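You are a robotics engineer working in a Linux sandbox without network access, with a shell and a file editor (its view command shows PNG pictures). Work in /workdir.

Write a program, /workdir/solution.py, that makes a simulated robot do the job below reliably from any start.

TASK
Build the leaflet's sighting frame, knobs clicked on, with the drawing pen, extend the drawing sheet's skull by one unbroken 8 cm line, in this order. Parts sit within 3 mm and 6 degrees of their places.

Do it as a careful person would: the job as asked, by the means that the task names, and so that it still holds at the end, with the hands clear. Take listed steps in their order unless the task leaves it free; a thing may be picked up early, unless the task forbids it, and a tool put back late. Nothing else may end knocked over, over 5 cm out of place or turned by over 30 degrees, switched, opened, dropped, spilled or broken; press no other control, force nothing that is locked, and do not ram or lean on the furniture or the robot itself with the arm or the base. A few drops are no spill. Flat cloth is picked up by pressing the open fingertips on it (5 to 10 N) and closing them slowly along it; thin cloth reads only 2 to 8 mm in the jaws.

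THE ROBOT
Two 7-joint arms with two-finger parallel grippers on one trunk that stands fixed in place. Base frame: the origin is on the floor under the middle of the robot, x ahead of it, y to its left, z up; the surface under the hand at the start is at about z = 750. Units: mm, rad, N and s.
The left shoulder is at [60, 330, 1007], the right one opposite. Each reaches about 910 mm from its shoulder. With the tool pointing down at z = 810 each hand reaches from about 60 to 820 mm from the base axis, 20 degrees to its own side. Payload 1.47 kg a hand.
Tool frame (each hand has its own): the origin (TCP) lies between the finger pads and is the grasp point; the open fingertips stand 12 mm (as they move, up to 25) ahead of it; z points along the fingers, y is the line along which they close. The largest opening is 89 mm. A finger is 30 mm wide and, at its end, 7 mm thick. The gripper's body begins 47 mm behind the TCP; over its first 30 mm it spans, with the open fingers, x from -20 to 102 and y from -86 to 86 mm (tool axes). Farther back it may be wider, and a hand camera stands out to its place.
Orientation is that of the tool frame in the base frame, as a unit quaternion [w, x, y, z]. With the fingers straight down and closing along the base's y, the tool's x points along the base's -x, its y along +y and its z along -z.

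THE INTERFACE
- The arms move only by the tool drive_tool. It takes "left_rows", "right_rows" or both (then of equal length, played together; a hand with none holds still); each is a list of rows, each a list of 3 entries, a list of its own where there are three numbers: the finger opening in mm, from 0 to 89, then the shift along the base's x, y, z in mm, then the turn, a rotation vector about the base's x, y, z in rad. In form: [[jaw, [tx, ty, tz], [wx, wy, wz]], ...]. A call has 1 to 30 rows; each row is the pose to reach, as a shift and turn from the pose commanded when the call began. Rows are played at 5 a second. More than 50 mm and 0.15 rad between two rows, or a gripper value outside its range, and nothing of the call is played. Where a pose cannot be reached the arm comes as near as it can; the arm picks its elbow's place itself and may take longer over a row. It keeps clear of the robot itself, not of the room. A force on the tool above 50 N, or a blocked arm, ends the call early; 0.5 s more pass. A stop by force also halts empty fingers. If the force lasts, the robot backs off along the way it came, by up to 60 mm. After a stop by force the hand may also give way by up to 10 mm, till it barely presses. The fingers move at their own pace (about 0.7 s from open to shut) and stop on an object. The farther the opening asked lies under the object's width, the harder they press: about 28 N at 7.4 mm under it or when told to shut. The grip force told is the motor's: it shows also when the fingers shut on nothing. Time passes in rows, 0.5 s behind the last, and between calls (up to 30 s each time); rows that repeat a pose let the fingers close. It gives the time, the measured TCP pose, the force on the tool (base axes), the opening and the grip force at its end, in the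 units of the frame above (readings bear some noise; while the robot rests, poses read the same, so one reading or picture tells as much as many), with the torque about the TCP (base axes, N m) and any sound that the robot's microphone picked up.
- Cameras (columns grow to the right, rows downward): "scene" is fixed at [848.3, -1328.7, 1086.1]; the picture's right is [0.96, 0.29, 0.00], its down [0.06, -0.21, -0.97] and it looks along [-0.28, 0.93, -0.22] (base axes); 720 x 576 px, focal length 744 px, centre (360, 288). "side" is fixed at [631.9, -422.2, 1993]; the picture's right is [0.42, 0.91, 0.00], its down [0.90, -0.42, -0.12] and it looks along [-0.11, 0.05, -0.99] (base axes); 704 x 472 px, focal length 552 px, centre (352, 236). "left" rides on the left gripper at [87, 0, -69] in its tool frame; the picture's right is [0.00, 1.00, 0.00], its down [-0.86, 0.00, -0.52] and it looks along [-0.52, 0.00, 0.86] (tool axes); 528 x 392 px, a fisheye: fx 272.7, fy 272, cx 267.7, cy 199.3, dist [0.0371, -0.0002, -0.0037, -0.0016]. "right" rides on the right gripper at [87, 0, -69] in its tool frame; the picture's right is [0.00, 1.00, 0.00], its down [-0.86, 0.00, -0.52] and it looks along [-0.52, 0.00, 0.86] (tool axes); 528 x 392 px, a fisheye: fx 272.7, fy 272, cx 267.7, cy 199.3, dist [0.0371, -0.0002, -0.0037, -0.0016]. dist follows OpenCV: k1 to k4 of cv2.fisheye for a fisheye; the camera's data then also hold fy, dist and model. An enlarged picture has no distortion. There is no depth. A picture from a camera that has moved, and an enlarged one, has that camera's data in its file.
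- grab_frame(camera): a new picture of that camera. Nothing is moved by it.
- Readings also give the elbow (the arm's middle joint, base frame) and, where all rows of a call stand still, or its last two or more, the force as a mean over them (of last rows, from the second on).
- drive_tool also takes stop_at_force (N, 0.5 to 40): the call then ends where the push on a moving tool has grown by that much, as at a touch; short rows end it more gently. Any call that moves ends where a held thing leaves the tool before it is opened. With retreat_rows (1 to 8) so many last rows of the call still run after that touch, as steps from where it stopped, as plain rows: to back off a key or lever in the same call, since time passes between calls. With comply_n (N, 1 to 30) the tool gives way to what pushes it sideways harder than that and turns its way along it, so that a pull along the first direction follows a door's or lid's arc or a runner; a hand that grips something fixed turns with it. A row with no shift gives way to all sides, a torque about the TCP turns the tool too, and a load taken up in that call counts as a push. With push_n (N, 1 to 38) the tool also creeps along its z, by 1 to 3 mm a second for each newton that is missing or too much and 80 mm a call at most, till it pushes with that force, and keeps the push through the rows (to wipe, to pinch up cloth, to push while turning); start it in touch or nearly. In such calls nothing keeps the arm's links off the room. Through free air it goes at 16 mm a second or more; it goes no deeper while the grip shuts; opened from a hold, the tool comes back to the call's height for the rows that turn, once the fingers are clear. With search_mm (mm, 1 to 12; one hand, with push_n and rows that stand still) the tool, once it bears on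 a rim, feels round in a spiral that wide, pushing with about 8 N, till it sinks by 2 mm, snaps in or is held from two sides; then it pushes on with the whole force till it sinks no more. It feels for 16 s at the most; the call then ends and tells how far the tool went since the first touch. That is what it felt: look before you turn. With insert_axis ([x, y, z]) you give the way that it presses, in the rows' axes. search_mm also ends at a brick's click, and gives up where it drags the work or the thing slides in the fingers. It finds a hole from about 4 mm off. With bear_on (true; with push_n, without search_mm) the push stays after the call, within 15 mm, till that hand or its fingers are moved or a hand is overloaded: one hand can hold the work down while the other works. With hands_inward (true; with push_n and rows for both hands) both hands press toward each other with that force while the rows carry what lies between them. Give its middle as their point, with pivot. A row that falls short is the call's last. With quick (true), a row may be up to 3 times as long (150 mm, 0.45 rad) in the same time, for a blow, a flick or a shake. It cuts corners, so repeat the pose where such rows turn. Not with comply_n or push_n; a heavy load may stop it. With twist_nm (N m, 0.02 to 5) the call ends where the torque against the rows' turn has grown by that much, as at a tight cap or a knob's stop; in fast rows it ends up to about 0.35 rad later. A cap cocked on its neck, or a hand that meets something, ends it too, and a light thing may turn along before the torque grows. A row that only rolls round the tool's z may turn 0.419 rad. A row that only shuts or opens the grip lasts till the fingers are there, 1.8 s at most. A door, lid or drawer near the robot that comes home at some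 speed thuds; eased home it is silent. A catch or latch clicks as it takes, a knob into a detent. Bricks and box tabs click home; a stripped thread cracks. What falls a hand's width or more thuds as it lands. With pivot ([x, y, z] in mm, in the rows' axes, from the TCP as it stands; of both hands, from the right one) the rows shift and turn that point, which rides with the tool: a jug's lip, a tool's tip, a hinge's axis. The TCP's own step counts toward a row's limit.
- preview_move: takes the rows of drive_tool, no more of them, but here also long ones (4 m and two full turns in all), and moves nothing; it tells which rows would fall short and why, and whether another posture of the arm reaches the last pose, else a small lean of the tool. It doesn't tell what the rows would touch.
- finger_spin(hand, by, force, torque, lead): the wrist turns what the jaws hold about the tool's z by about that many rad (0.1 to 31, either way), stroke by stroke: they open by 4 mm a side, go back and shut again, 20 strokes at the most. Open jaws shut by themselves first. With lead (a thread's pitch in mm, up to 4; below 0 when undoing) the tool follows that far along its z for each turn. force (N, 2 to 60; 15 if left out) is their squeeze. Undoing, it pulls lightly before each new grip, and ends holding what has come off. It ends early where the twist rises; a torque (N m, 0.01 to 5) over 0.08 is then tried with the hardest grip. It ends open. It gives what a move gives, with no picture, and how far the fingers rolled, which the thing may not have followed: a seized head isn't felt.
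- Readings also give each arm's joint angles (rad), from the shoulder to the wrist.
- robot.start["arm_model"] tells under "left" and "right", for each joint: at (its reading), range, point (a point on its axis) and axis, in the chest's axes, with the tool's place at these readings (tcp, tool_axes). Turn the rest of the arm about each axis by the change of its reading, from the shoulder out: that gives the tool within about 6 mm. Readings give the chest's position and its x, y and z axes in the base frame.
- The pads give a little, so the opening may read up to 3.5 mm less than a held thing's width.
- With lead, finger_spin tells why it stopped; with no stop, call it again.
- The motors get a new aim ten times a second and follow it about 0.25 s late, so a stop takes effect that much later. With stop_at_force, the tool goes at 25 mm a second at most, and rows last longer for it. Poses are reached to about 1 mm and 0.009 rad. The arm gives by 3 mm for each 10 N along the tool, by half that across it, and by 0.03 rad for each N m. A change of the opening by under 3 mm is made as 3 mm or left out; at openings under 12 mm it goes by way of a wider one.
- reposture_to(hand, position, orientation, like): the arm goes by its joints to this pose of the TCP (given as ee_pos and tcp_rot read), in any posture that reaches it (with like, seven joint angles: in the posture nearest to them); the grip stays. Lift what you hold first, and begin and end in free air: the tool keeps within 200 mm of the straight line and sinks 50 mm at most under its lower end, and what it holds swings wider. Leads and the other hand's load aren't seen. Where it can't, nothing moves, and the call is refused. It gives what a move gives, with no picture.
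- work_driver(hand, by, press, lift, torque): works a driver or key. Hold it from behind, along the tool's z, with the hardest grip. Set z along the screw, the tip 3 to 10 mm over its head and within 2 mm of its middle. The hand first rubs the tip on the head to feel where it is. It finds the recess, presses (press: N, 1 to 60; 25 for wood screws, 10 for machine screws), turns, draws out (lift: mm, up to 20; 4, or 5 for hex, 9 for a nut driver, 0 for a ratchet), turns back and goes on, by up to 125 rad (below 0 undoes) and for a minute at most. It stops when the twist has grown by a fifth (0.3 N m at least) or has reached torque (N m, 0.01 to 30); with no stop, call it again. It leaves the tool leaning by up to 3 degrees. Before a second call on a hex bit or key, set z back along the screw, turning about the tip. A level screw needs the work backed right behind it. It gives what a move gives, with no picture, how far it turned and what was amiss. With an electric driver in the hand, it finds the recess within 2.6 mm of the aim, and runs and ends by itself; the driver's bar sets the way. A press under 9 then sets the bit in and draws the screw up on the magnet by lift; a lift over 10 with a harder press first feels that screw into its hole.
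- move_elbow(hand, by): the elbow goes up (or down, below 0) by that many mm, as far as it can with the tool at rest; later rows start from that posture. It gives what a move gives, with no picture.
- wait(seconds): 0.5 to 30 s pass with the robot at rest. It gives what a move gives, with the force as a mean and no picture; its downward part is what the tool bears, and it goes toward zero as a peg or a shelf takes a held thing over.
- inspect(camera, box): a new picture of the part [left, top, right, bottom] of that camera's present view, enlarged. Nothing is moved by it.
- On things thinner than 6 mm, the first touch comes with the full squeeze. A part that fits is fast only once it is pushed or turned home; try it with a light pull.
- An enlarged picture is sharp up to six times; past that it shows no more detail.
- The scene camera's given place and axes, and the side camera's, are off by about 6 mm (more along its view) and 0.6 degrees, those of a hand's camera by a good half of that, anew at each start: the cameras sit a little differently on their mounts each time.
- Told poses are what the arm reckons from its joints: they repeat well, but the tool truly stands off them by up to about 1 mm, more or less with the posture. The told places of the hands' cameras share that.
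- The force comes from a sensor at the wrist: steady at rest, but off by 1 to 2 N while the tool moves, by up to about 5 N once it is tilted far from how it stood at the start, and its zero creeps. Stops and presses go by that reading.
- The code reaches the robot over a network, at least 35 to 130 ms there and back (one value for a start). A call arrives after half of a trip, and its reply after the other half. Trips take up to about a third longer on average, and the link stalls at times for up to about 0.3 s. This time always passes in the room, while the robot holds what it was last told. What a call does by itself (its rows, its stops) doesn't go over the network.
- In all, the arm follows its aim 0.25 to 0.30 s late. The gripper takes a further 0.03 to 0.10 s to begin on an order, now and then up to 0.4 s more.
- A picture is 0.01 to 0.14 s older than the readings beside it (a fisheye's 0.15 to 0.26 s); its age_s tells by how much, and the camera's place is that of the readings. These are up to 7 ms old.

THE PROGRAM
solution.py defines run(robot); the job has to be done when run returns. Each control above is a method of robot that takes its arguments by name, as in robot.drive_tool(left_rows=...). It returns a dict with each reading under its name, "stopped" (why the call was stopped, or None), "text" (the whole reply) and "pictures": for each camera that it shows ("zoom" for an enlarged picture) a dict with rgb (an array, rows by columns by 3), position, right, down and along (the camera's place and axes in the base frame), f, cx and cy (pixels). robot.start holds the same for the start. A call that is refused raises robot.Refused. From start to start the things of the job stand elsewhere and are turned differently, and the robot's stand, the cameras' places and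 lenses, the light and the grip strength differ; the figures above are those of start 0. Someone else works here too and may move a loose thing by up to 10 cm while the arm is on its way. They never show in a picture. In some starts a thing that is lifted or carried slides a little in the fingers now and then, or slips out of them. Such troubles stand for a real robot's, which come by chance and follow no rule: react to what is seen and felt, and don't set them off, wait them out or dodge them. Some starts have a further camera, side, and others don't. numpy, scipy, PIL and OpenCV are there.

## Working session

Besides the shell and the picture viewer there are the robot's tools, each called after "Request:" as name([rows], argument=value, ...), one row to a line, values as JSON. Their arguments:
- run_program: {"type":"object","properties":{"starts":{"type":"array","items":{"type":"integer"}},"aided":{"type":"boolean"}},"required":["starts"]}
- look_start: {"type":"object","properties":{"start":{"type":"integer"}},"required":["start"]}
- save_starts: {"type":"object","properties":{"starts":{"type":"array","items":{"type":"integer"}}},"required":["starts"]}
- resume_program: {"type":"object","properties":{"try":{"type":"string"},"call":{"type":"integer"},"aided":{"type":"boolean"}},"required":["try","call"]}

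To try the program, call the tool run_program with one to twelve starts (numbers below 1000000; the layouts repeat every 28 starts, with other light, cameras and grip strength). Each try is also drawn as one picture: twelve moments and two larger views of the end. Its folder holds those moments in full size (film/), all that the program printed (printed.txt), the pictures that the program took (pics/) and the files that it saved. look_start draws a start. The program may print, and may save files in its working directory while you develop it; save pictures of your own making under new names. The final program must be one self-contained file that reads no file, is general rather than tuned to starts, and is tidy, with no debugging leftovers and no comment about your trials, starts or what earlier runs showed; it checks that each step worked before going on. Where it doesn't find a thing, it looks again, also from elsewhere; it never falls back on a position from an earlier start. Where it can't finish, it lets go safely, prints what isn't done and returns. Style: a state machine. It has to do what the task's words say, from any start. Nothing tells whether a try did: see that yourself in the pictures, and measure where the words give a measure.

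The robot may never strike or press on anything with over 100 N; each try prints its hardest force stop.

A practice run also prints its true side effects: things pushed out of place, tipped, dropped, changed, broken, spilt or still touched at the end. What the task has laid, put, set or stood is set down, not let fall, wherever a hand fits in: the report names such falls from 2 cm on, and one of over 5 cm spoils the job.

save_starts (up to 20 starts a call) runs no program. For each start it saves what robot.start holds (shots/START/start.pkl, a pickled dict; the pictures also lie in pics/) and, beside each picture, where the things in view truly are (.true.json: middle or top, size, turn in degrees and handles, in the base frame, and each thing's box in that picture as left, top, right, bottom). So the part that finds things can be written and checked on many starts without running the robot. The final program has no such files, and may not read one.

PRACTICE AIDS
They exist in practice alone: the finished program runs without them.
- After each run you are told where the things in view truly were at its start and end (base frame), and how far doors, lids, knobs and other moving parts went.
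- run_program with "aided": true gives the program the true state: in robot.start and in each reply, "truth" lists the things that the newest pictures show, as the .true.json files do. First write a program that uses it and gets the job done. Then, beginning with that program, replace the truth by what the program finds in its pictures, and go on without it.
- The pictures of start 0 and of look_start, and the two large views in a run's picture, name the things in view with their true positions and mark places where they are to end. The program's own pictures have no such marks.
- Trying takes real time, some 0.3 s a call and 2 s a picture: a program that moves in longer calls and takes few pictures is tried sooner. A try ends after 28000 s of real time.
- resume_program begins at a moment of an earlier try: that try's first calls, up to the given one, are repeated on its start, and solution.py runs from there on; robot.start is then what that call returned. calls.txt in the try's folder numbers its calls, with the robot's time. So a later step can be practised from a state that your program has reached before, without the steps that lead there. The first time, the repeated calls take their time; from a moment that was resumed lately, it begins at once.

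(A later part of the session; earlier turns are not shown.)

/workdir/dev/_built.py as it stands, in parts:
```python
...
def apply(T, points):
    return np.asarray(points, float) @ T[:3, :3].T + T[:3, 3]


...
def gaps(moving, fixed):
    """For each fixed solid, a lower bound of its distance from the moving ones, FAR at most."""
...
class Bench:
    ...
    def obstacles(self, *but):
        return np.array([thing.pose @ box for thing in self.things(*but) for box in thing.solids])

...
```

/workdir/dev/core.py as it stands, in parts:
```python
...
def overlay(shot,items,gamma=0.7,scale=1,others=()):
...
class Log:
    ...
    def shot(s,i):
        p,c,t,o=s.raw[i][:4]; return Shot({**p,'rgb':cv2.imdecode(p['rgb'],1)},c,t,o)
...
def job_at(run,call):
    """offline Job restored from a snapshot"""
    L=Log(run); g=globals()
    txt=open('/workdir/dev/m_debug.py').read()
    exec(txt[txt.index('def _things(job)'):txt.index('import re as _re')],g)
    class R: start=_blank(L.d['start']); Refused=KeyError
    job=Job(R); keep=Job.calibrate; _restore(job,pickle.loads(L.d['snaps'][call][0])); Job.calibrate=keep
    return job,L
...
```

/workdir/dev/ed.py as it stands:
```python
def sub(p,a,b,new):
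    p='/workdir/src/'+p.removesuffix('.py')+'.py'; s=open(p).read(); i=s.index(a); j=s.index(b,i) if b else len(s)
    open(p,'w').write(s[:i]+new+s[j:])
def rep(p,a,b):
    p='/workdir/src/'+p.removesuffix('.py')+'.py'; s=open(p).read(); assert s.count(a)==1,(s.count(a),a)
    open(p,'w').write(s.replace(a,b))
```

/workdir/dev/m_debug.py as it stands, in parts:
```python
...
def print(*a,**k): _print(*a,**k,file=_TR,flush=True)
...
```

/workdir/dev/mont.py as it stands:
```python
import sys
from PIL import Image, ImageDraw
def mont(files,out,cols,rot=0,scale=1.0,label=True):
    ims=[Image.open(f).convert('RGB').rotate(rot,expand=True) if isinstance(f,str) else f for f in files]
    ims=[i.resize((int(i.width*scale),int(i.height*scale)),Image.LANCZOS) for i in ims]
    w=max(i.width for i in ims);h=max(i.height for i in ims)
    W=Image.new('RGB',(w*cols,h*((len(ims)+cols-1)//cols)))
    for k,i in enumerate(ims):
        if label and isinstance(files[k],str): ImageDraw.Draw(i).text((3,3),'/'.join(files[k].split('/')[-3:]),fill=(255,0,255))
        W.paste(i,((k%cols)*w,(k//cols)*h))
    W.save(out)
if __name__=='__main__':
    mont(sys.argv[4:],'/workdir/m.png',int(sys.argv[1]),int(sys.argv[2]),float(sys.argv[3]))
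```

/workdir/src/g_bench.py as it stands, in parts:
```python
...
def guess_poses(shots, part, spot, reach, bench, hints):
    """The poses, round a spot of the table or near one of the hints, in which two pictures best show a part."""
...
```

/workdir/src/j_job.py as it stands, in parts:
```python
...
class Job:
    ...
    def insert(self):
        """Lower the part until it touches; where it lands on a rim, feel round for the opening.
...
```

```bash
cd /workdir && cat src/e_search.py; sed -n '/def known_places/,/^    def [a-z_]*(self/p' src/g_bench.py; cat dev/build.py; ls runs/055_start134*/pics | sed -n 30,60p | tr '\n' ' '
```

```text
# ---------------------------------------------------------------------------- coarse search

class TopView:
    """A picture laid out on level planes round a point of the table."""

    def __init__(self, shot, centre, reach, cell):
        self.shot, self.cell = shot, cell
        self.half = int(reach / cell) + 1
        steps = np.arange(-self.half, self.half + 1) * cell
        self.grid = np.stack(np.meshgrid(centre[0] + steps, centre[1] + steps), -1)

    def colours(self, z):
        """The colours on the plane at height z, and where it is in view."""
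        points = np.dstack([self.grid, np.full(self.grid.shape[:2], z)])
        pixels = self.shot.project(points)
        return self.shot.sample(pixels), self.shot.sees_pixels(pixels)


class OutlineSearch(TopView):
    """Slides a thing's outline, and its colour if it has one, over a picture, up to `reach` from a point."""

    DIRECTIONS = 12

    def __init__(self, shot, thing, centre, reach, cell):
        super().__init__(shot, centre, reach + 1.3 * max(norm(thing.shape.points)) + 8 * cell, cell)
        self.thing, self.centre, self.steps = thing, centre, int(reach / cell)
        self.core = thing.lattice((-0.45, 0.45)) if thing.colour else np.zeros((0, 3))
        self.planes = {}

    def plane(self, z):
        """For each direction, how clearly the colour changes that way and not across; last, its likeness.  In %."""
        if z not in self.planes:
            colours, seen = self.colours(z)
            logs = cv2.GaussianBlur(np.log(colours + 10), (0, 0), 1.2)
            dx, dy = (np.gradient(logs, axis=k) for k in (1, 0))
            xx, xy, yy = (dx * dx).sum(2), (dx * dy).sum(2), (dy * dy).sum(2)
            change = np.array([np.sqrt(np.abs(x * x * xx + 2 * x * y * xy + y * y * yy))
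                               for x, y, _ in circle(2 * self.DIRECTIONS)[:self.DIRECTIONS].tolist()])
            change = np.maximum(change - np.roll(change, self.DIRECTIONS // 2, axis=0), 0)
            layers = [*change / (change + 0.05), likeness(colours, self.thing.colour or STEEL)]
            self.planes[z] = np.rint(100 * np.where(seen, layers, np.float32(0.2))).astype(np.uint8)
        return self.planes[z]

    def scores(self, T, rows, columns):
        """How well the picture shows the thing when its pose T is shifted by these many cells."""
        eye = self.shot.eye - self.cell * np.array([columns.mean(), rows.mean(), 0])
        points, along, _ = self.thing.shape.edges(apply(inverse(T), eye))
        pick = slice(None, None, max(1, len(points) // 60))
        across = np.cross(along[pick] @ T[:3, :3].T, apply(T, points[pick]) - eye)
        layers = np.rint(np.arctan2(across[:, 1], across[:, 0]) / np.pi * self.DIRECTIONS).astype(int)
        layers = [*layers % self.DIRECTIONS, *[-1] * len(self.core)]
        points = apply(T, np.vstack([points[pick], self.core]))
        ray, levels = points - eye, np.round(points[:, 2] / 4) * 4
        spots = points + ray * ((levels - points[:, 2]) / ray[:, 2])[:, None]
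        firsts = np.rint((spots - self.centre)[:, :2] / self.cell).astype(int) + self.half + (columns[0], rows[0])
        firsts = np.clip(firsts, 0, len(self.grid) - np.array([len(columns), len(rows)]))
        cuts = [self.plane(z)[k, j:j + len(rows), i:i + len(columns)] for z, k, (i, j) in zip(levels, layers, firsts)]
        outline, core = cuts[:len(across)], cuts[len(across):]
        match = np.mean(outline, 0) / 100 if outline else np.zeros((len(rows), len(columns)))
        return match * (np.sqrt(np.mean(core, 0) / 100) if core else 1)

    def best(self, rest, yaws, count, tiles=1):
        """The best poses, with their scores, for a shape that rests as in `rest` on the centre's level.

        A tall shape looks different across the picture and needs more than one tile.
        """
        poses = [flat(*self.centre, yaw) @ rest for yaw in yaws]
        bands = np.array_split(np.arange(-self.steps, self.steps + 1), tiles)
        scores = np.array([np.block([[self.scores(T, rows, columns) for columns in bands] for rows in bands])
                           for T in poses])
        top = scores.max(0)
        peaks = np.argwhere(top == cv2.dilate(top, np.ones((9, 9))))
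        return [(top[j, i], shifted(poses[scores[:, j, i].argmax()], [*(np.array([i, j]) - self.steps) * self.cell, 0]))
                for j, i in peaks[np.argsort(-top[tuple(peaks.T)])[:count]]]


def search_colour(shot, tint, size, around, reach, count=4):
    """Points near `around`, at its height, where a spot under `size` wide stands out in a tint.

    `tint` weighs the logarithms of red, green and blue.
    """
    view = TopView(shot, around, reach, 1.5)
    colours, seen = view.colours(around[2])
    spot = cv2.GaussianBlur(np.log(colours + 10) @ np.float32(tint), (0, 0), 2.5)
    r = int(size / 2 / view.cell)
    spot = seen * (spot - cv2.dilate(spot, cv2.circle(np.zeros((2 * r + 1,) * 2, np.uint8), (r, r), r, 1)))
    peaks = np.argwhere((spot == cv2.dilate(spot, np.ones((r, r)))) & (spot > 0.18))
    peaks = peaks[np.argsort(-spot[tuple(peaks.T)])[:count]]
    return [np.r_[view.grid[j, i], around[2]] for j, i in peaks]


class InkView(TopView):
    """A top view of the drawing sheet: where there is paper, and how dark the lines on it are."""

    def __init__(self, shot, centre, reach, others):
        super().__init__(shot, centre, reach, 0.4)
        colours, seen = self.colours(SHEET_Z)
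        coarse = np.dstack([self.grid, np.full(seen.shape, SHEET_Z)])[::4, ::4]
        free = cv2.resize(shot.sees(coarse, others).astype(np.uint8), seen.shape, interpolation=cv2.INTER_NEAREST)
        seen = cv2.erode(free & seen, disc(15), borderValue=0) > 0
        blank = cv2.medianBlur(colours.astype(np.uint8), 31).astype(np.float32)
        grey = blank.mean(2)
        white = (blank[..., 0] < 1.4 * blank[..., 2]) & (grey > 0.5 * np.percentile(grey, 95))
        self.paper = seen & (cv2.erode(white.astype(np.uint8), disc(15)) > 0)
        self.no_paper = seen & ~self.paper
        self.ink = self.paper * (1 - cv2.GaussianBlur(colours.mean(2), (0, 0), 1.0) / np.maximum(grey, 1))

    def at(self, image, points):
        """The values of one of the view's images at points of the sheet; 0 outside the view."""
        cells = ((points[..., :2] - self.grid[0, 0]) / self.cell).astype(np.float32)
        return cv2.remap(image.astype(np.float32), cells, None, cv2.INTER_LINEAR)

    @cached_property
    def sketch(self):
        """The points of the largest drawing in view."""
        grain = np.median(np.abs(self.ink[self.paper])) if self.paper.any() else 0
        labels = cv2.connectedComponents((self.ink > max(0.03, 6 * grain)).astype(np.uint8))[1]
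        lines = ((np.bincount(labels.ravel()) > 25)[labels] & (labels > 0)).astype(np.uint8)
        labels = cv2.connectedComponents(cv2.dilate(lines, disc(28)))[1] * lines
        sizes = np.bincount(labels[labels > 0], minlength=2)
        points = self.grid[labels == max(1, sizes.argmax())]
        return np.column_stack([points, np.full(len(points), SHEET_Z)])

    def shows_all(self):
        """Whether there is a sketch with paper in view all round it, so that none of it can be hidden."""
        return len(self.sketch) > 1500 and self.at(self.paper, self.sketch[::10, None] + 5 * circle(8)).min() > 0.5

    def follow(self, start, end):
        """How far toward `end` the ink runs from `start` without a gap; None if too much is hidden."""
        if self.at(self.paper, strip(start, end, 0, 6)).min() < 0.5:
            return None
        ink = self.ink > 0.1
        labels = cv2.connectedComponents(cv2.dilate(ink.astype(np.uint8), disc(1)))[1] * ink
        points = self.grid[ink & np.isin(labels, labels[norm(self.grid - start[:2]) < 7])]
        return max((np.r_[point, SHEET_Z] for point in points), key=lambda point: point @ (end - start), default=start)


def strip(start, end, spare, half_width):
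    """A grid of points along a line, row by row across it, but for `spare` mm at either end."""
    along = unit(end - start)
    middle = start + np.arange(spare, norm(end - start) - spare, 0.3)[:, None] * along
    return middle[:, None] + np.arange(-half_width, half_width, 0.2)[:, None] * np.cross(UP, along)


def loose_end(sketch):
    """The point where a stroke of a sketch ends in the open, and its heading there."""
    def openness(point):
        near = (sketch - point)[norm(sketch - point) < 18, :2]
        return norm(near.mean(0)) - 3 * np.sqrt(eigvalsh(np.cov(near.T, bias=True))[0])

    end = max(sketch[::2], key=openness)
    return end, unit(end - sketch[norm(sketch - end) < 12].mean(0))


def disc(radius):
    return cv2.getStructuringElement(cv2.MORPH_ELLIPSE, (2 * radius + 1,) * 2)


    def known_places(self, part):
        """The poses that a part has in its place on the board, on its way down to its seat and on the top rail."""
        if not part.slot:
            return []
        over_seat = [raised(self.seat(part), dz) for dz in range(0, part.entry + 10, 12)]
        on_rail = [self.seat(part) @ flat(-np.sign(part.seat[0]) * x, 0, 0)
                   for x in range(16, 140, 8) if part.is_knob]
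        return [self.board.pose @ pose(part.slot), *over_seat, *on_rail]

    def free_spots(self, part, near):
import glob,sys,re
src=''.join(open(f).read() for f in sorted(glob.glob('/workdir/src/*.py')))
if sys.argv[1:]:
    job=src[src.index("class Job"):]; states=sorted(set(re.findall(r"self\.(\w+)(?=[\s,)\]}]|$)",job,re.M))&set(re.findall(r"\n    def (\w+)\(self\):",job))-{"arm","way","seat","goal","plan","report","pen_down"})
    src+='\n_STATES=%r\n'%' '.join(states)
for f in sys.argv[1:]:
    if f[0]=='@':
        import pickle,base64,os
        run,call,*goto=f[1:].split(':'); dd=f'/workdir/runs/{run}'; dd=dd if os.path.isdir(dd) else sorted(glob.glob(dd+'*'))[0]
        d=pickle.load(open(dd+'/log.pkl','rb')); snap=d['snaps'][int(call)][0]
        src+='\n_RESUMES=globals().get("_RESUMES",[])+[(%r,%r)]\n'%(base64.b64encode(pickle.dumps((d['start'],snap,int(call)))),goto and goto[0]); print('resume',os.path.basename(dd),call,pickle.loads(snap)['state'])
    elif '=' in f: src+='\n'+f+'\n'
    else: src+='\n'+open(f).read()
open('/workdir/solution.py','w').write(src.rstrip()+'\n')
compile(src,'solution.py','exec')
056_zoom.png 064_zoom.json 064_zoom.png 084_zoom.json 084_zoom.png 085_zoom.json 085_zoom.png 086_zoom.json 086_zoom.png 093_zoom.json 093_zoom.png 102_zoom.json 102_zoom.png 118_zoom.json 118_zoom.png 119_zoom.json 119_zoom.png 120_zoom.json 120_zoom.png 127_zoom.json 127_zoom.png 133_zoom.json 133_zoom.png 150_right.json 150_right.png 161_left.json 161_left.png 174_zoom.json 174_zoom.png 178_zoom.json 178_zoom.png 
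```

```bash
cd /workdir && cat dev/core.py; cat dev/m_debug.py | head -150
```

```text
import glob
_src=''.join(open(f).read() for f in sorted(glob.glob('/workdir/src/*.py')))
open('/workdir/dev/_built.py','w').write(_src)
exec(compile(_src,'/workdir/dev/_built.py','exec'))
np.set_printoptions(precision=3,suppress=True,linewidth=170)
from PIL import Image
def overlay(shot,items,gamma=0.7,scale=1,others=()):
    im=(255*(shot.rgb/255)**gamma).astype(np.uint8)
    im=cv2.resize(im,None,fx=scale,fy=scale,interpolation=cv2.INTER_CUBIC)
    for T,shape,col in items:
        P,_,_=shape.edges(apply(inverse(T),shot.eye)); P=apply(T,P)
        if not shape.on_hand: P=P[shot.sees(P,others)]
        for u,v in (shot.project(P)+.5)*scale-.5:
            if abs(u)<5000 and abs(v)<5000: cv2.circle(im,(int(u*16),int(v*16)),16,col,-1,cv2.LINE_AA,4)
    return Image.fromarray(im)
import pickle,sys,os,json
sys.path.insert(0,'/workdir/dev'); sys.path.insert(0,'/workdir')
from mont import mont
def load(s,run='012'):
    log,T=pickle.load(open(f'/workdir/runs/{run}_start{s}/log.pkl','rb'))
    return [(tag,Shot(p,c,t,o)) for tag,p,c,t,o in log],T
def tp(T,n): return [flat(*t['centre'],np.radians(t['yaw'] or 0)) for k,t in sorted(T.items()) if t['name']==n]
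H={'grooved post':82,'bottom rail':10,'top rail':5,'grid pane':52,'peep sight':24,'post knob':10,'sight rod':36.5,'sight sleeve':20,'frame base':11,'frame board':14}
def rundir(r):
    return sorted(glob.glob(f'/workdir/runs/{r}*'))[0] if not os.path.isdir(f'/workdir/runs/{r}') else f'/workdir/runs/{r}'
class Log:
    def __init__(s,r):
        d=pickle.load(open(rundir(r)+'/log.pkl','rb')); s.fits=[{**f,'shots':[k for k in f['shots'] if k is not None]} for f in d['fits']]; s.raw=d['shots']; s.truth=d['truth']; s.d=d
        b=Bench(); s.shape={t.name:t.shape for t in (*[v for v in vars(b).values() if isinstance(v,Thing)],*b.parts)}; s.shape['?']=pane_top_shape()
    def shot(s,i):
        p,c,t,o=s.raw[i][:4]; return Shot({**p,'rgb':cv2.imdecode(p['rgb'],1)},c,t,o)
    def refit(s,i,shape=None,prior=None):
        f=s.fits[i]
        return fit_shape([(s.shot(k),shape or s.shape[f['name']]) for k in f['shots']],f['guess'],f['prior'] if prior is None else prior,f['frame'],[(T,s.shape[n]) for T,n in f['others'] if n in s.shape])
    def view(s,i,scale=1.2,gamma=.7):
        f=s.fits[i]; out=[]
        for k in f['shots']:
            im=overlay(s.shot(k),[(f['pose'],s.shape[f['name']],(0,255,0))],gamma,scale,[(T,s.shape[n]) for T,n in f['others'] if n in s.shape])
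            ImageDraw.Draw(im).text((3,3),f"{i} {f['name']} {f['support']:.2f} {f['state']}",fill=(255,0,255)); out.append(im)
        return out
from PIL import ImageDraw
def job_at(run,call):
    """offline Job restored from a snapshot"""
    L=Log(run); g=globals()
    txt=open('/workdir/dev/m_debug.py').read()
    exec(txt[txt.index('def _things(job)'):txt.index('import re as _re')],g)
    class R: start=_blank(L.d['start']); Refused=KeyError
    job=Job(R); keep=Job.calibrate; _restore(job,pickle.loads(L.d['snaps'][call][0])); Job.calibrate=keep
    return job,L
def why(arm,T,opening,bench,*but):
    q=arm.model.solve(T); out=['posture',None if q is None else q.round(2)]
    sol=list(T@hand_solids(opening)) if q is None else arm.model.solids(q,opening)
    for t in bench.things(*but):
        g=[gaps(b,[t.pose@x for x in t.solids]).min() for b in sol]
        if min(g)<15: out.append((t.name,int(np.argmin(g)),round(min(g),1)))
    return out
def plan_way(b,p,arms): return Planner(b,p,p.pose,arms).way()
def halved(s,k=2):
    p=dict(s.picture); p['rgb']=cv2.resize(np.asarray(p['rgb']),None,fx=1/k,fy=1/k,interpolation=cv2.INTER_AREA)
    for a in('f','cx','cy','fy'):
        if a in p: p[a]=p[a]/k
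    return Shot(p,s.camera,s.tool,s.opening)


# ======== dev only: tracing
import pickle as _pk, traceback as _tb
import builtins as _b
_print=_b.print; _TR=open('trace.txt','w') if __name__!='solution' else None
def print(*a,**k): _print(*a,**k,file=_TR,flush=True)
_FITS=[]; _N=[0]; _JOB=[None]; _TRUTH={}
_fit0=fit_shape
def _r(v,n=1): return '['+' '.join(f'{x:.{n}f}' for x in np.ravel(v))+']'
def _name(shape):
    j=_JOB[0]
    for t in (j.bench.board,j.bench.base,j.bench.leaflet,*j.bench.parts,*[v for v in vars(j.bench).values() if isinstance(v,Thing)]):
        if t.shape is shape: return t.name
    return 'hand' if shape.on_hand else '?'
def fit_shape(views,guess,prior,frame=None,others=()):
    f=_fit0(views,guess,prior,frame,others)
    F=guess if frame is None else frame
    d=inverse(F)@f.pose@inverse(guess)@F
    nm=_name(views[0][1])
    callers=[__import__('sys')._getframe(k).f_code.co_name for k in (1,2)]
    if 'fit_loose' in callers or 'fit_held' in callers: return f
    quiet='best_fit' in callers
    if not quiet: print(f'      fit#{len(_FITS)} {nm} s={f.support:.2f}/{f.in_view:.1f} d={_r(d[:3,3])} r={_r(1000*turn_between(np.eye(4),d),0)} at={_r(f.pose[:3,3])}')
    _FITS.append(dict(name=nm,state=getattr(_JOB[0],'_st',''),guess=guess,prior=prior,frame=frame,pose=f.pose,support=f.support,
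        others=[(T,_name(s)) for T,s in others],shots=[getattr(s,'_id',None) for s,_ in views]))
    return f
_SHOTS=[]; _Q=[{}]
_shot0=Arm._shot
def _shot(self,picture):
    s=_shot0(self,picture); s._id=len(_SHOTS)
    _SHOTS.append(({**picture,'rgb':cv2.imencode('.png',np.asarray(picture['rgb'],np.uint8))[1]},s.camera,s.tool,s.opening,_N[0],getattr(_JOB[0],'_st','')))
    return s
Arm._shot=_shot
class _Spy:
    def __init__(s,r): s._r=r; s.start=r.start; s.Refused=r.Refused
    def __getattr__(s,name):
        fn=getattr(s._r,name)
        def call(**k):
            try: out=fn(**k)
            except Exception as e:
                print('    REFUSED',name,str(e)[:300]); raise
            _N[0]+=1
            for t in out.get('truth',[]) or []: _TRUTH[(t['name'],tuple(t['centre']))]=(_N[0],t)
            if name not in('inspect','grab_frame'):
                sw=__import__('sys')._getframe(3).f_code.co_name in('swing','go','set_jaw') or __import__('sys')._getframe(4).f_code.co_name=='go'; sw=sw and not out['stopped'] and not out.get('heard')
                side=k.get('hand') or ('left' if 'left_rows' in k else 'right' if 'right_rows' in k else _JOB[0].arm.side)
                opt={a:b for a,b in k.items() if a not in('left_rows','right_rows','hand','position','orientation','like')}
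                extra={a:b for a,b in out.items() if not a.startswith(('left','right','chest','stopped')) and a not in('text','pictures','stopped','time_s','truth')}
                rows=k.get(side+'_rows')
                what=f'{name[:5]} {side[0]}'+(f' n{len(rows)} j{rows[-1][0]:.0f} {_r(rows[-1][1])}' if rows else '')
                if not sw: print(f'    {_N[0]} t{out["time_s"]:.0f} {what} {opt or ""} -> {_r(out[side+"_ee_pos"])} F{_r(out[side+"_contact_force"])} w{out[side+"_gripper_width"]} g{out[side+"_gripper_force"]:.0f} {(out["stopped"] or "")[:110].replace('the force on the tool changed by as much as was asked','FORCE').split('; the comm')[0]} {extra or ""}')
                if name=='reposture_to' and np.abs(_Q[0].get(side,0)-np.array(k['like'])).max()>0.7: print('      drift was',_r(_Q[0].get(side,0)-np.array(k['like']),2))
                _Q[0][side]=np.array(out[side+'_joint angles'])
                if name=='reposture_to' and np.abs(np.array(out[side+'_joint angles'])-k['like']).max()>0.25: print('      posture differs',_r(out[side+'_joint angles'],2),_r(k['like'],2))
            return out
        return call
def _true(name,c):
    nm={'post':'grooved post','knob':'post knob'}.get(name,name)
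    ts=[t for n,t in _TRUTH.values() if t['name']==nm and n>_N[0]-8]
    t=min(ts,key=lambda t:norm(t['centre']-c),default=None)
    return f"true {t['centre']} tilt {t.get('tilt')}" if t else ''
_gp0=guess_poses
def guess_poses(shots,part,spot,reach,bench,hints):
    fits=_gp0(shots,part,spot,reach,bench,hints)
    for f in [f for k,f in enumerate(fits[:1 if reach<50 else 3]) if f.evidence>0.33 or reach<50]:
        c=apply(f.pose,part.middle)
        _FITS.append(dict(name=part.name,state='search',guess=f.pose,prior=ANYHOW,frame=None,pose=f.pose,support=f.support,others=[],shots=[s._id for s in shots]))
        print(f'      guess#{len(_FITS)-1} r{reach:.0f} ev={f.evidence:.2f} s={f.support:.2f} v={f.in_view:.1f} tone={f.tone:.2f} at={_r(c)} tilt={np.degrees(lean_of(f.pose)):.0f}',_true(part.name,c))
    return fits
_fh0=fit_held
def fit_held(side,own,part,T):
    t0=time.process_time(); f=_fh0(side,own,part,T); c=apply(f.pose,part.middle)
    _FITS.append(dict(name=part.name,state='examine',guess=T,prior=SWUNG,frame=own.tool,pose=f.pose,support=f.support,others=[],shots=[side._id,own._id]))
    print(f'      examined#{len(_FITS)-1} s={f.support:.2f} v={f.in_view:.1f} tone={f.tone:.2f} moved={_r(c-apply(T,part.middle))} swing={np.degrees(turn_between(T,f.pose)@own.tool[:3,1]):.1f} at={_r(c)} tilt={np.degrees(lean_of(f.pose)):.1f} {time.process_time()-t0:.0f}s',_true(part.name,c))
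    return f
_go0=Job.go_on
def _go(self):
    t0=time.process_time(); out=_go0(self); w=self.way
    print(f'      way on {out.__name__} {w.purpose} {w.arm.side} cost {w.cost:.1f} lean {lean_of(w.end@w.grip@pose(turn=(np.pi,0,0))):.2f} to {_r(w.end[:3,3],0)} {time.process_time()-t0:.0f}s'); return out
Job.go_on=_go
_plan0=Job.plan
def _plan(self):
    t0=time.process_time(); w=_plan0(self)
    if w: print(f'      way {w.purpose} {w.arm.side} cost {w.cost:.1f} lean {lean_of(w.starts[0]@w.grip@pose(turn=(np.pi,0,0))):.2f} from {_r(w.starts[0][:3,3],0)} tilt {np.degrees(lean_of(w.starts[0])):.0f} to {_r(w.end[:3,3],0)} {time.process_time()-t0:.0f}s')
    return w
Job.plan=_plan
def _wrap(name):
    fn=getattr(Job,name)
    def w(self,*a,**k):
        self._st=name+' '+(self.part.name if self.part else '')
        print('  ==',self._st,'@%d'%_N[0]); open('mem.txt','a').write(f"{_N[0]} {name} {__import__('resource').getrusage(0).ru_maxrss//1024} {time.process_time():.0f}\n"); _SNAPS.setdefault(_N[0],[]).append(_snap(self,name))
        try: return fn(self,*a,**k)
        except Trouble as e:
            print('  !! TROUBLE',e); _EV.append(f'{_N[0]}:{e}'); raise
        except Exception as e:
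            print('  !! CRASH',_tb.format_exc()[-900:]); _EV.append(f'{_N[0]}:CRASH {e!r}'[:120]); raise
    w.__name__=name
    setattr(Job,name,w)
_EV=[]; _SNAPS={}; _START=[None]
def _things(job): b=job.bench; return [b.board,b.base,b.leaflet,*b.parts,b.helper]
def _strip(r): return {k:({c:{a:b for a,b in p.items() if a!='rgb'} for c,p in v.items()} if k=='pictures' else v) for k,v in r.items() if k not in('text','truth')}
def _blank(start):
    for c in('left','right'): start['pictures'][c]['rgb']=np.zeros((392,528,3),np.uint8)
    return start
def _plain(job,v):
    if isinstance(v,Thing): return ('@thing',_things(job).index(v))
    if isinstance(v,Arm): return ('@arm',v.side)
    if isinstance(v,Way): return ('@way',{k:_plain(job,x) for k,x in vars(v).items()})
    if isinstance(v,list): return [_plain(job,x) for x in v]
    return v
def _rich(job,v):
    if isinstance(v,tuple) and v and isinstance(v[0],str) and v[0].startswith('@'):
        if v[0]=='@thing': return _things(job)[v[1]]
        if v[0]=='@arm': return job._arms[v[1]]
        return Way(**{k:_rich(job,x) for k,x in v[1].items()})
    if isinstance(v,list): return [_rich(job,x) for x in v]
    return v
def _snap(job,state):
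    return _pk.dumps(dict(state=state,job={k:_plain(job,v) for k,v in vars(job).items() if k not in('robot','bench','_arms') and not isinstance(v,TopView)},
        things=[{k:v for k,v in vars(t).items() if k in('pose','done','last_seen') or k=='solids' and t is job.bench.helper} for t in _things(job)],
        arms={a.side:{k:(_strip(v) if k=='reply' else _plain(job,v)) for k,v in vars(a).items() if k not in('robot','model','lens')} for a in job.arms}))
def _restore(job,d):
    job._arms={a.side:a for a in job.arms}
    for t,v in zip(_things(job),d['things']): vars(t).update(v)
    for side,v in d['arms'].items(): vars(job._arms[side]).update({k:_rich(job,x) for k,x in v.items()})
    vars(job).update({k:_rich(job,v) for k,v in d['job'].items()})
    first=Job.calibrate
    def once(self):
        Job.calibrate=first; return getattr(self,globals().get('_GOTO') or d['state'])
    Job.calibrate=once
import re as _re, inspect as _in
for _n,_f in list(vars(Job).items()):
    if callable(_f) and _n in _STATES.split(): _wrap(_n)
def run(robot):
    spy=_Spy(robot)
    if '_RESUMES' in globals():
        import base64
        def off(r):
            arms=_pk.loads(_pk.loads(base64.b64decode(r[0]))[1])['arms']
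            return sum(norm(np.subtract(a['reply'][s+'_ee_pos'],robot.start[s+'_ee_pos'])) for s,a in arms.items())
        r=min(_RESUMES,key=off)
        if off(r)<3 and robot.start['time_s']>0:
            globals().update(_RESUME=r[0],_GOTO=r[1]); spy.start,d,_N[0]=_pk.loads(base64.b64decode(_RESUME)); _blank(spy.start)
    _START[0]=_strip(spy.start); job=Job(spy); _JOB[0]=job
    if '_RESUME' in globals(): _restore(job,_pk.loads(d))
    if '_hook' in globals(): _hook(job)
    if '_UPTO' in globals():
        choose0=Job.choose; n0=sum(p.done for p in job.bench.parts)
        Job.choose=lambda self: None if sum(p.done for p in self.bench.parts)>=n0+_UPTO else choose0(self)
```

```bash
cd /workdir && export OMP_NUM_THREADS=1 OPENBLAS_NUM_THREADS=1; python dev/build.py dev/m_debug.py "_UPTO=2" @055_start133:167 @055_start127:252; sed -n '/^def guess_poses/,$p' src/g_bench.py; rm -f m.png; cat > /tmp/v.py <<'EOF'
exec(open('/workdir/dev/core.py').read())
L=Log('055_start134')
ids=[i for i,r in enumerate(L.raw) if r[4]>=133][:4]
print([(i,L.raw[i][4]) for i in ids])
ims=[overlay(L.shot(i),[]) for i in ids]
W=Image.new('RGB',(sum(i.width for i in ims[:2]),ims[0].height*2))
for k,im in enumerate(ims): W.paste(im,((k%2)*ims[0].width,(k//2)*ims[0].height))
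W.save('/workdir/m.png')
EOF
python /tmp/v.py
```

```text
resume 055_start133 167 insert
resume 055_start127 252 insert
def guess_poses(shots, part, spot, reach, bench, hints):
    """The poses, round a spot of the table or near one of the hints, in which two pictures best show a part."""
    fits = [fit_loose(order, part, T, bench) for order in (shots, shots[::-1])
            for T in outline_guesses(order[0], part, spot, reach, bench)[:20]]
    fits = [fit for fit in fits if gaps(pivot(part, fit.pose) @ upright(1, 1, 1), bench.obstacles()).min() > 0
            and gaps(fit.pose @ np.array(part.solids), bench.obstacles()).min() > -9]
    fits += [fit_loose(shots, part, T, bench) for T in hints]
    distinct = []
    for fit in sorted(fits, key=lambda fit: -fit.evidence):
        if all(norm(apply(fit.pose, part.middle) - apply(other.pose, part.middle)) > 15 for other in distinct):
            distinct.append(fit)
    if distinct and part.is_knob and reach < SEARCH_REACH:
        distinct[0].pose = knob_pose(shots, part, distinct[0].pose, bench)
    return distinct


def settled(part, T, bench):
    """A fitted pose, right way up; where it is about to stand or lie on a top, made to do just that."""
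    T = min(both_ends(part, T), key=lean_of)
    middle = apply(T, part.middle)
    if lean_of(T) < max(2 / part.size, np.radians(part.rights + 1)):
        T = flat(*middle - part.middle, yaw_of(T))
    lowest = min(apply(T, part.shape.points), key=lambda point: point[2] - bench.level(point))
    gap = lowest[2] - bench.level(lowest)
    return raised(T, -gap) if abs(gap) < (8 if part.is_knob else 2.5) else T


def square(centre, half):
    return centre + half * np.array([(1, 1, 0), (1, -1, 0), (-1, 1, 0), (-1, -1, 0)])


def best_fit(shots, shape, guesses, prior, others=()):
    fits = [fit_shape([(shot, shape) for shot in shots], T, prior, others=others) for T in guesses]
    return max(fits, key=lambda fit: fit.support)


[(23, 133), (24, 144), (25, 148), (26, 150)]
```

Request:
resume_program(try="055_start133", call=167, aided=true)

```text
start 133: the program ran to its end; ended at 380 s after 43 calls; force stops 0; side effects: none; picture: runs/056_start133/film.png
truly, at the start (base frame, mm): frame base middle [355.0, -258.0, 761.0], turned -54.0 degrees; grooved post middle [453.0, 38.0, 836.0], turned -80.0 degrees; grooved post middle [466.0, -36.0, 836.0], turned -80.0 degrees; bottom rail middle [296.0, 158.0, 778.0], turned -80.0 degrees; grid pane middle [428.0, 176.0, 806.0], turned -80.0 degrees; top rail middle [362.0, 159.0, 780.0], turned -80.0 degrees; sight rod middle [392.0, 12.0, 790.0], turned -80.0 degrees; sight sleeve middle [403.0, -52.0, 788.0], turned -80.0 degrees; peep sight middle [295.0, 47.0, 792.0], turned -80.0 degrees; post knob middle [320.0, -10.0, 778.0], turned -80.0 degrees; post knob middle [330.0, -69.0, 778.0], turned -80.0 degrees; drawing pen middle [693.0, -71.0, 756.0], turned -178.0 degrees; drawing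 sheet middle [700.0, -204.0, 750.0], its own corners [[552.0, 1.0, 750.0], [550.0, -410.0, 758.0], [848.0, -410.0, 754.0], [848.0, 10.0, 754.0]], 100% lying open; frame board middle [365.0, 79.0, 764.0], turned -80.0 degrees; brown wrapping paper middle [674.0, 253.0, 752.0], its own corners [[553.0, 365.0, 750.0], [608.0, 141.0, 752.0], [800.0, 129.0, 753.0], [740.0, 434.0, 756.0]], 100% lying open; graphite pencil middle [666.0, -473.0, 754.0], turned -2.0 degrees
truly, at the end (base frame, mm): frame base middle [355.0, -259.0, 761.0], turned -55.0 degrees; grooved post middle [440.0, -297.0, 836.0], turned -55.0 degrees; grooved post middle [348.0, -166.0, 836.0], turned 125.0 degrees; bottom rail middle [394.0, -232.0, 782.0], turned -55.0 degrees; grid pane middle [394.0, -232.0, 844.0], turned -55.0 degrees; top rail middle [394.0, -231.0, 902.0], turned 125.0 degrees; sight rod middle [392.0, 12.0, 790.0], turned -80.0 degrees; sight sleeve middle [403.0, -52.0, 788.0], turned -80.0 degrees; peep sight middle [295.0, 47.0, 792.0], turned -80.0 degrees; post knob middle [319.0, -10.0, 778.0], turned -80.0 degrees; post knob middle [330.0, -69.0, 778.0], turned -80.0 degrees; drawing pen middle [693.0, -71.0, 756.0], turned -178.0 degrees; drawing sheet middle [700.0, -204.0, 750.0], its own corners [[552.0, 1.0, 750.0], [550.0, -410.0, 758.0], [848.0, -410.0, 754.0], [848.0, 10.0, 754.0]], 100% lying open; frame board middle [365.0, 79.0, 764.0], turned -80.0 degrees; graphite pencil middle [666.0, -473.0, 754.0], turned -2.0 degrees; pen cap middle [691.0, -12.0, 758.0], turned -178.0 degrees
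SUMMARY seated 5 calls 210 MB 134 events []
```

View /workdir/m.png

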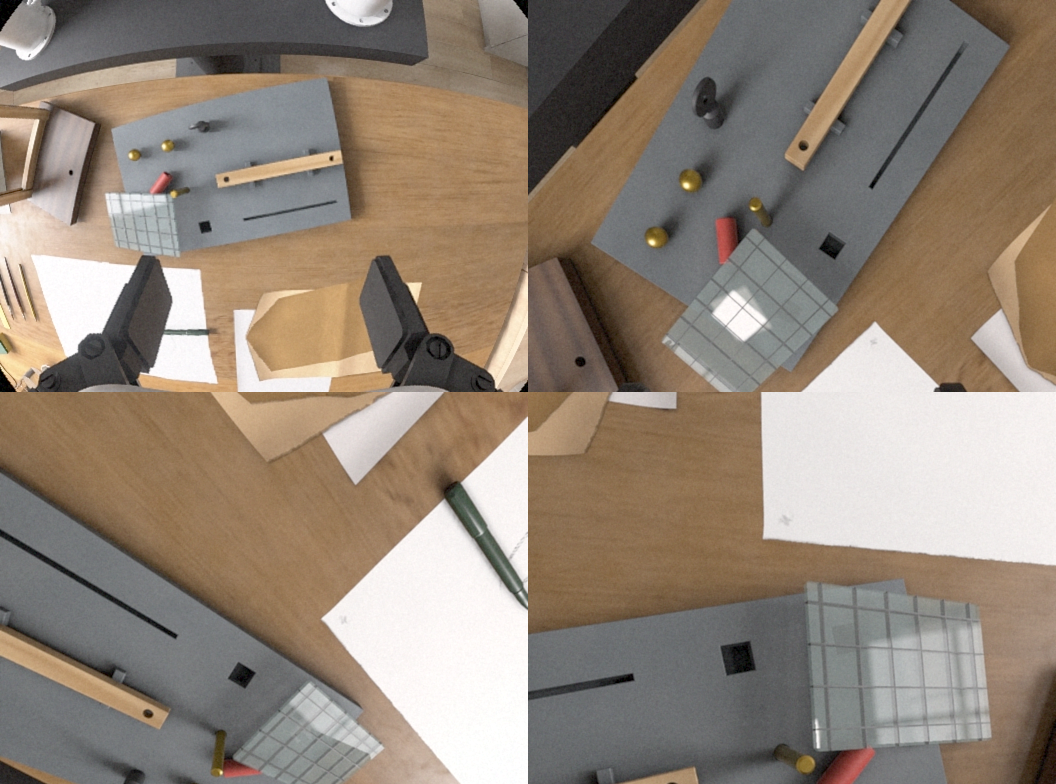

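```bash
cd /workdir && export OMP_NUM_THREADS=1 OPENBLAS_NUM_THREADS=1; dev/pq 056_start133 167 185 | cut -c1-200; sed -n 1,135p src/g_bench.py; cat > /tmp/v.py <<'EOF'
exec(open('/workdir/dev/core.py').read())
job,L=job_at('055_start134',133)
b=job.bench; p=job.part
shots=[L.shot(24),L.shot(25)]
for sl in (0,1):
    if sl: b.parts[8].pose=None
    for f in guess_poses(shots,p,np.r_[p.last_seen[:2],750],150,b,[])[:2]: print(sl,f.evidence,f.support,apply(f.pose,p.middle))
EOF
python /tmp/v.py
```

```text
 == insert grid pane @167
 168 t305 drive r n27 j0 [0.0 0.0 -131.0] {sf: 5} -> [403.7 -244.4 901.5] F[-0.3 0.1 -0.2] w3.7 g26 STOP 27 (right) FORCE 
 169 t322 drive r n2 j0 [0.0 0.0 0.0] {'push_n': 8, 'search_mm': 3, 'insert_axis': [0, 0, -1]} -> [404.2 -248.2 897.9] F[0.5 2.2 6.1] w4.1 g26 {'the right tool 
 171 t324 drive r n2 j0 [0.0 0.0 -7.8] {sf: 5} -> [404.9 -245.8 898.1] F[-0.1 0.2 0.5] w3.7 g26 STOP 2 (right) FORCE 
 == release grid pane @171
 == check grid pane @173
 fit#0 ? s=0.75/0.9 d=[0.1 -0.8 -0.3] r=[6 2 -4] at=[394.5 -232.2 791.7]
 fit#1 post s=0.79/1.0 d=[-0.1 -0.2 0.1] r=[-1 0 -7] at=[348.1 -166.9 754.1]
 fit#2 post s=0.79/0.9 d=[1.7 -2.7 0.1] r=[2 2 -7] at=[349.5 -168.9 754.1]
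 fit#3 post s=0.62/0.7 d=[-1.2 1.4 0.0] r=[-0 -0 -3] at=[346.9 -165.2 754.0]
 fit#4 post s=0.83/0.6 d=[1.1 -2.5 0.2] r=[-1 2 2] at=[441.7 -299.7 754.2]
 fit#5 post s=0.82/0.6 d=[-0.5 -0.4 0.0] r=[-1 1 2] at=[440.2 -297.5 754.0]
 fit#6 post s=0.81/0.6 d=[-2.0 1.8 -0.2] r=[-1 1 2] at=[438.7 -295.3 753.8]
 == true_up grid pane @175
 180 t338 drive r n4 j28 [0.0 0.0 -25.0] {sf: 4} -> [440.3 -297.2 929.2] F[0.2 0.5 0.1] w27.8 g0 
 == true_up grid pane @183
 == choose grid pane @183
 way seat right cost 1.8 lean 0.00 from [360 159 775] tilt 0 to [394 -232 896] 0s
 == approach top rail @183
 fit#7 top rail s=0.90/1.0 d=[0.3 1.4 0.1] r=[-0 -3 -2] at=[361.9 159.2 775.1]
# ---------------------------------------------------------------------------- the bench

class Bench:
    """Where everything on the table is believed to be."""

    def __init__(self):
        self.table = Thing('table', None, [upright(1500, 1500, 30)], flat(0, 0, TABLE_Z - 30))
        self.shoulders = Thing('shoulders', None, [flat(60, y, 0) @ upright(70, 70, 330) for y in (-330, 330)],
                               flat(0, 0, TABLE_Z))
        self.board = Thing('board', plate_shape(180, 115, 18), board_solids())
        self.base = Thing('base', base_shape(), [upright(100, 75, 22)])
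        self.leaflet = Thing('leaflet', leaflet_shape(), [
            upright(210, 97, 3), beam((0, -96, 0), (0, 40, 268), 16, 212), solid((-160, -40, 0), (160, 97, 200))])
        self.helper = Thing('helping hand', None, [])
        self.pen = drawing_pen()
        self.parts = [*kit(), self.pen]

    def things(self, *but):
        fixtures = self.table, self.shoulders, self.board, self.base, self.leaflet, self.helper
        return [thing for thing in (*fixtures, *self.parts) if thing.pose is not None and thing not in but]

    def obstacles(self, *but):
        return np.array([thing.pose @ box for thing in self.things(*but) for box in thing.solids])

    def screens(self, *but):
        """The things that may hide something from a camera."""
        return [(thing.pose, thing.shape) for thing in self.things(*but) if thing.shape]

    def covers(self, plate, point):
        return np.all(np.abs(apply(inverse(plate.pose), point)[:2]) < np.diag(plate.solids[0])[:2])

    def level(self, point):
        """The height of the table, board or base at a point."""
        return TABLE_Z + max([0, *(2 * plate.solids[0][2, 2] for plate in (self.board, self.base)
                                   if self.covers(plate, point))])

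    def riders(self, plate):
        return [part for part in self.parts
                if part.pose is not None and plate.pose is not None and self.covers(plate, part.pose[:3, 3])]

    def move(self, plate, T):
        """Note where a large thing is, together with the parts that are on it."""
        for part in self.riders(plate):
            part.pose = T @ inverse(plate.pose) @ part.pose
        plate.pose = T

    def backing(self, plate, T, shots, screens):
        """How well pictures show a large thing in the pose T and the parts on it, as far as these are in view."""
        group = [(T @ inverse(plate.pose) @ thing.pose, thing.shape) for thing in (plate, *self.riders(plate))]
        fits = [best_fit(shots, shape, [P], JUST_PLACED, screens + group[:k] + group[k + 1:])
                for k, (P, shape) in enumerate(group)]
        return sum(fit.support * fit.in_view for fit in fits) / (sum(fit.in_view for fit in fits) + 0.1)

    def seat(self, part):
        return self.base.pose @ pose(part.seat)

    def fit_seated(self, part, shot, screens=(), tilts=(0.0,)):
        """Fit a seated upright to a picture of its top, trying these tilts outward along the frame."""
        poses = [self.seat(part) @ pose(turn=(0, tilt * np.sign(part.seat[0]), 0)) for tilt in tilts]
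        others = [*self.screens(part), *screens]
        return max((fit_shape([(shot, part.shape)], T, LEANING, pose(apply(T, part.top)), others) for T in poses),
                   key=lambda fit: fit.support - 2 * lean_of(fit.pose))

    def lean(self, part, shot, screens=(), tilts=(0.0,)):
        """How far a picture shows the top of a seated upright off its place."""
        found = self.fit_seated(part, shot, screens, tilts)
        return apply(found.pose - self.seat(part), part.top) * (1, 1, 0) * (found.support > GOOD_FIT)

    def known_places(self, part):
        """The poses that a part has in its place on the board, on its way down to its seat and on the top rail."""
        if not part.slot:
            return []
        over_seat = [raised(self.seat(part), dz) for dz in range(0, part.entry + 10, 12)]
        on_rail = [self.seat(part) @ flat(-np.sign(part.seat[0]) * x, 0, 0)
                   for x in range(16, 140, 8) if part.is_knob]
        return [self.board.pose @ pose(part.slot), *over_seat, *on_rail]

    def free_spots(self, part, near):
        """Points of the bare table, well apart and with room round them, the roomiest and nearest first."""
        others, found = self.obstacles(part, self.table), []
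        spots = [np.array([x, y, TABLE_Z]) for x in TABLE_FRONT + np.arange(60, 241, 30) for y in range(-420, 621, 40)]
        rooms = [(spot, gaps(pose(spot) @ upright(part.size, part.size, 150), others).min()) for spot in spots]
        for spot, room in sorted(rooms, key=lambda pair: norm(pair[0] - near[:3, 3]) - 8 * pair[1]):
            if room > 15 and all(norm(spot - other) > 100 for other in found):
                found.append(spot)
        return found


def corners(thing, T=None):
    return apply(thing.pose if T is None else T, thing.lattice((-1, 1)))


def pivot(part, T):
    """A level frame in the middle of a part that is in the pose T."""
    return pose(apply(T, part.middle))


def both_ends(part, T):
    """A part's pose, and its pose upside down if that looks the same; a round one is spun so that y lies level."""
    poses = [T, T @ pose(2 * part.middle, (np.pi, 0, 0))][:1 + part.flips]
    return [P @ pose(turn=UP * np.arctan2(-P[2, 1], -P[2, 0]) * (part.turns == ROUND)) for P in poses]


def is_near(part, T, distance):
    """Whether a part is in the pose T, give or take its symmetry, `distance` and 5 degrees."""
    apart = min((inverse(T) @ P for P in both_ends(part, part.pose)), key=lean_of)
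    twist = 0 if part.turns == ROUND else wrap(yaw_of(apart), 2 * np.pi / part.turns)
    offset = (apply(apart, part.middle) - part.middle) * (1, 1, 0.75)
    return norm(offset) < distance and max(lean_of(apart), abs(twist)) < np.radians(5)


def swung_poses(shot, part, tool, T):
    """Poses between the pads in which a picture from the side may show a part that was held in the pose T."""
    plane = tool @ pose((0, 0, 12), (-np.pi / 2 * np.sign(apply(inverse(tool), shot.eye)[1]), 0, 0))
    back, pads = inverse(plane), plane @ solid((-14, -12, -1), (14, 14, 1))
    rest = shifted(back @ T, -apply(back @ T, part.middle) * (1, 1, 0))
    view = Shot(shot.picture, back @ shot.camera, back @ shot.tool, shot.opening)
    search = OutlineSearch(view, part, 0 * UP, part.size + 12, min(1.5, part.size / 30))
    poses = (plane @ P for _, P in search.best(rest, np.arange(0, 2 * np.pi, min(0.2, 3 / part.size)), 100))
    return [P for P in poses if gaps(P @ np.array(part.solids), pads).min() < 0][:12]


def fit_held(side, own, part, T):
    """Fit a held part, last seen in the pose T, to a picture from the side and one from its own hand."""
    fingers, fits = [(own.tool, finger_blocks(own.opening))], []
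    for guess in [*swung_poses(side, part, own.tool, T), *(raised(T, -slide) for slide in (0, 5, 10))]:
        frame = shifted(own.tool, apply(guess, part.middle) - own.tool[:3, 3])
        fit = fit_shape([(side, part.shape), (own, part.edge_on or part.shape)], guess, SWUNG, frame, fingers)
        fits.append(Fit(min(both_ends(part, fit.pose), key=lean_of), fit.support, fit.weakest, 2 * fit.in_view))
    return max(fits, key=lambda fit: fit.support + fit.evidence - norm(apply(fit.pose - T, part.middle)) / 200)


SEARCH_REACH = 150.0


0 0.20238931479500957 0.20238931479500957 [458.114  26.482 829.319]
0 0.16009696151189026 0.16009696151189026 [437.107  27.419 835.648]
1 0.5657805414491995 0.5657805414491995 [461.166 -43.504 774.928]
1 0.24458501693665302 0.24458501693665302 [460.4   -22.133 788.013]
```

```bash
cd /workdir && export OMP_NUM_THREADS=1 OPENBLAS_NUM_THREADS=1; cat > /tmp/e1.py <<'EOF'
import sys; sys.path.insert(0,'dev')
from ed import *
rep('g_bench', '''    """The poses, round a spot of the table or near one of the hints, in which two pictures best show a part."""
''', '''    """The poses, round a spot of the table or near one of the hints, in which two pictures best show a part.

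    It cannot be where something else is, unless that is a loose part of another look that it has knocked aside.
    """
    unlike = [other for other in bench.parts if not other.done and other.colour != part.colour]
''')
rep('g_bench', '''            and gaps(fit.pose @ np.array(part.solids), bench.obstacles()).min() > -9]
''', '''            and gaps(fit.pose @ np.array(part.solids), bench.obstacles(*unlike)).min() > -9]
''')
EOF
python /tmp/e1.py; python dev/build.py dev/m_debug.py @055_start134:133
```

```text
resume 055_start134 133 resume
```

Request:
resume_program(try="055_start134", call=133, aided=true)

```text
start 134: the program ran to its end; ended at 1162 s after 505 calls; force stops 0; side effects: none; picture: runs/057_start134/film.png
truly, at the start (base frame, mm): frame base middle [351.0, -230.0, 761.0], turned 157.0 degrees; grooved post middle [467.0, 70.0, 836.0], turned -79.0 degrees; grooved post middle [482.0, -3.0, 836.0], turned -79.0 degrees; bottom rail middle [306.0, 186.0, 778.0], turned -79.0 degrees; grid pane middle [437.0, 207.0, 806.0], turned -79.0 degrees; top rail middle [371.0, 189.0, 780.0], turned -79.0 degrees; sight rod middle [406.0, 43.0, 790.0], turned -79.0 degrees; sight sleeve middle [419.0, -21.0, 788.0], turned -79.0 degrees; peep sight middle [308.0, 74.0, 792.0], turned -79.0 degrees; post knob middle [335.0, 18.0, 778.0], turned -79.0 degrees; post knob middle [347.0, -41.0, 778.0], turned -79.0 degrees; drawing pen middle [697.0, -25.0, 756.0], turned -173.0 degrees; drawing sheet middle [700.0, -154.0, 750.0], its own corners [[552.0, 51.0, 750.0], [550.0, -360.0, 758.0], [848.0, -360.0, 754.0], [848.0, 60.0, 754.0]], 100% lying open; frame board middle [377.0, 108.0, 764.0], turned -79.0 degrees
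truly, at the end (base frame, mm): frame base middle [351.0, -231.0, 761.0], turned 157.0 degrees; grooved post middle [258.0, -243.0, 836.0], turned 156.0 degrees; grooved post middle [405.0, -307.0, 836.0], turned -23.0 degrees; bottom rail middle [331.0, -275.0, 782.0], turned -23.0 degrees; grid pane middle [332.0, -275.0, 844.0], turned -24.0 degrees; top rail middle [332.0, -275.0, 902.0], turned -23.0 degrees; sight rod middle [371.0, -183.0, 790.0], turned 49.0 degrees; sight sleeve middle [372.0, -183.0, 792.0], turned 98.0 degrees; peep sight middle [371.0, -183.0, 836.0], turned -23.0 degrees; post knob middle [406.0, -307.0, 917.0], turned 114.0 degrees; post knob middle [258.0, -243.0, 917.0], turned -113.0 degrees; drawing pen middle [698.0, -24.0, 756.0], turned -174.0 degrees; drawing sheet middle [699.0, -156.0, 750.0], its own corners [[542.0, 42.0, 750.0], [559.0, -368.0, 758.0], [857.0, -355.0, 754.0], [837.0, 65.0, 754.0]], 100% lying open; frame leaflet middle [376.0, -629.0, 883.0], turned -86.0 degrees
SUMMARY seated 11 calls 638 MB 280 events ['176:the fingers missed the grid pane', '454:the sight sleeve is not where it was']
```

```bash
cd /workdir && python dev/build.py && cp -r src old/src_058 && cp solution.py old/solution_058.py && awk 'length>120' solution.py | wc -l; wc -l solution.py; python -m pyflakes solution.py 2>&1 | head; python - <<'EOF'
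import re,ast
s=open('/workdir/solution.py').read()
t=ast.parse(s)
names=set()
for n in ast.walk(t):
    if isinstance(n,(ast.FunctionDef,ast.ClassDef)): names.add(n.name)
for n in t.body:
    if isinstance(n,ast.Assign):
        for x in ast.walk(n.targets[0]):
            if isinstance(x,ast.Name): names.add(x.id)
    if isinstance(n,(ast.Import,ast.ImportFrom)):
        for a in n.names: names.add((a.asname or a.name).split('.')[0])
print([n for n in names if len(re.findall(r'\b'+n+r'\b',s))<2])
print(re.findall(r'(?i).*(?:truth|open\(|pickle|trial|debug|start \d).*',s))
EOF
sed -n 1,30p solution.py
```

```text
0
2654 solution.py
python3.13: No module named pyflakes
[]
['        """Target offsets and their weights, for each of several trial moves of the shape."""']
"""Builds the leaflet's sighting frame, then extends the skull sketch with the drawing pen.

Units are mm, rad, N and s.  A pose is a 4 x 4 matrix in the base frame unless its name or
comment says otherwise.  Everything is found with the two hand cameras: coarsely by colour and
pattern on a rectified view of the table, then finely by fitting the edges of the parts' shapes.
"""
import time
from dataclasses import dataclass, replace
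from functools import cached_property
from itertools import islice, product

import cv2
import numpy as np
from scipy.linalg import eigvalsh
from scipy.ndimage import gaussian_filter1d
from scipy.spatial.transform import Rotation

UP = np.array([0.0, 0.0, 1.0])


class Trouble(Exception):
    """A step did not work out."""


class Blocked(Trouble):
    """There is no free way for a hand; it has not moved."""


# ---------------------------------------------------------------------------- poses
```

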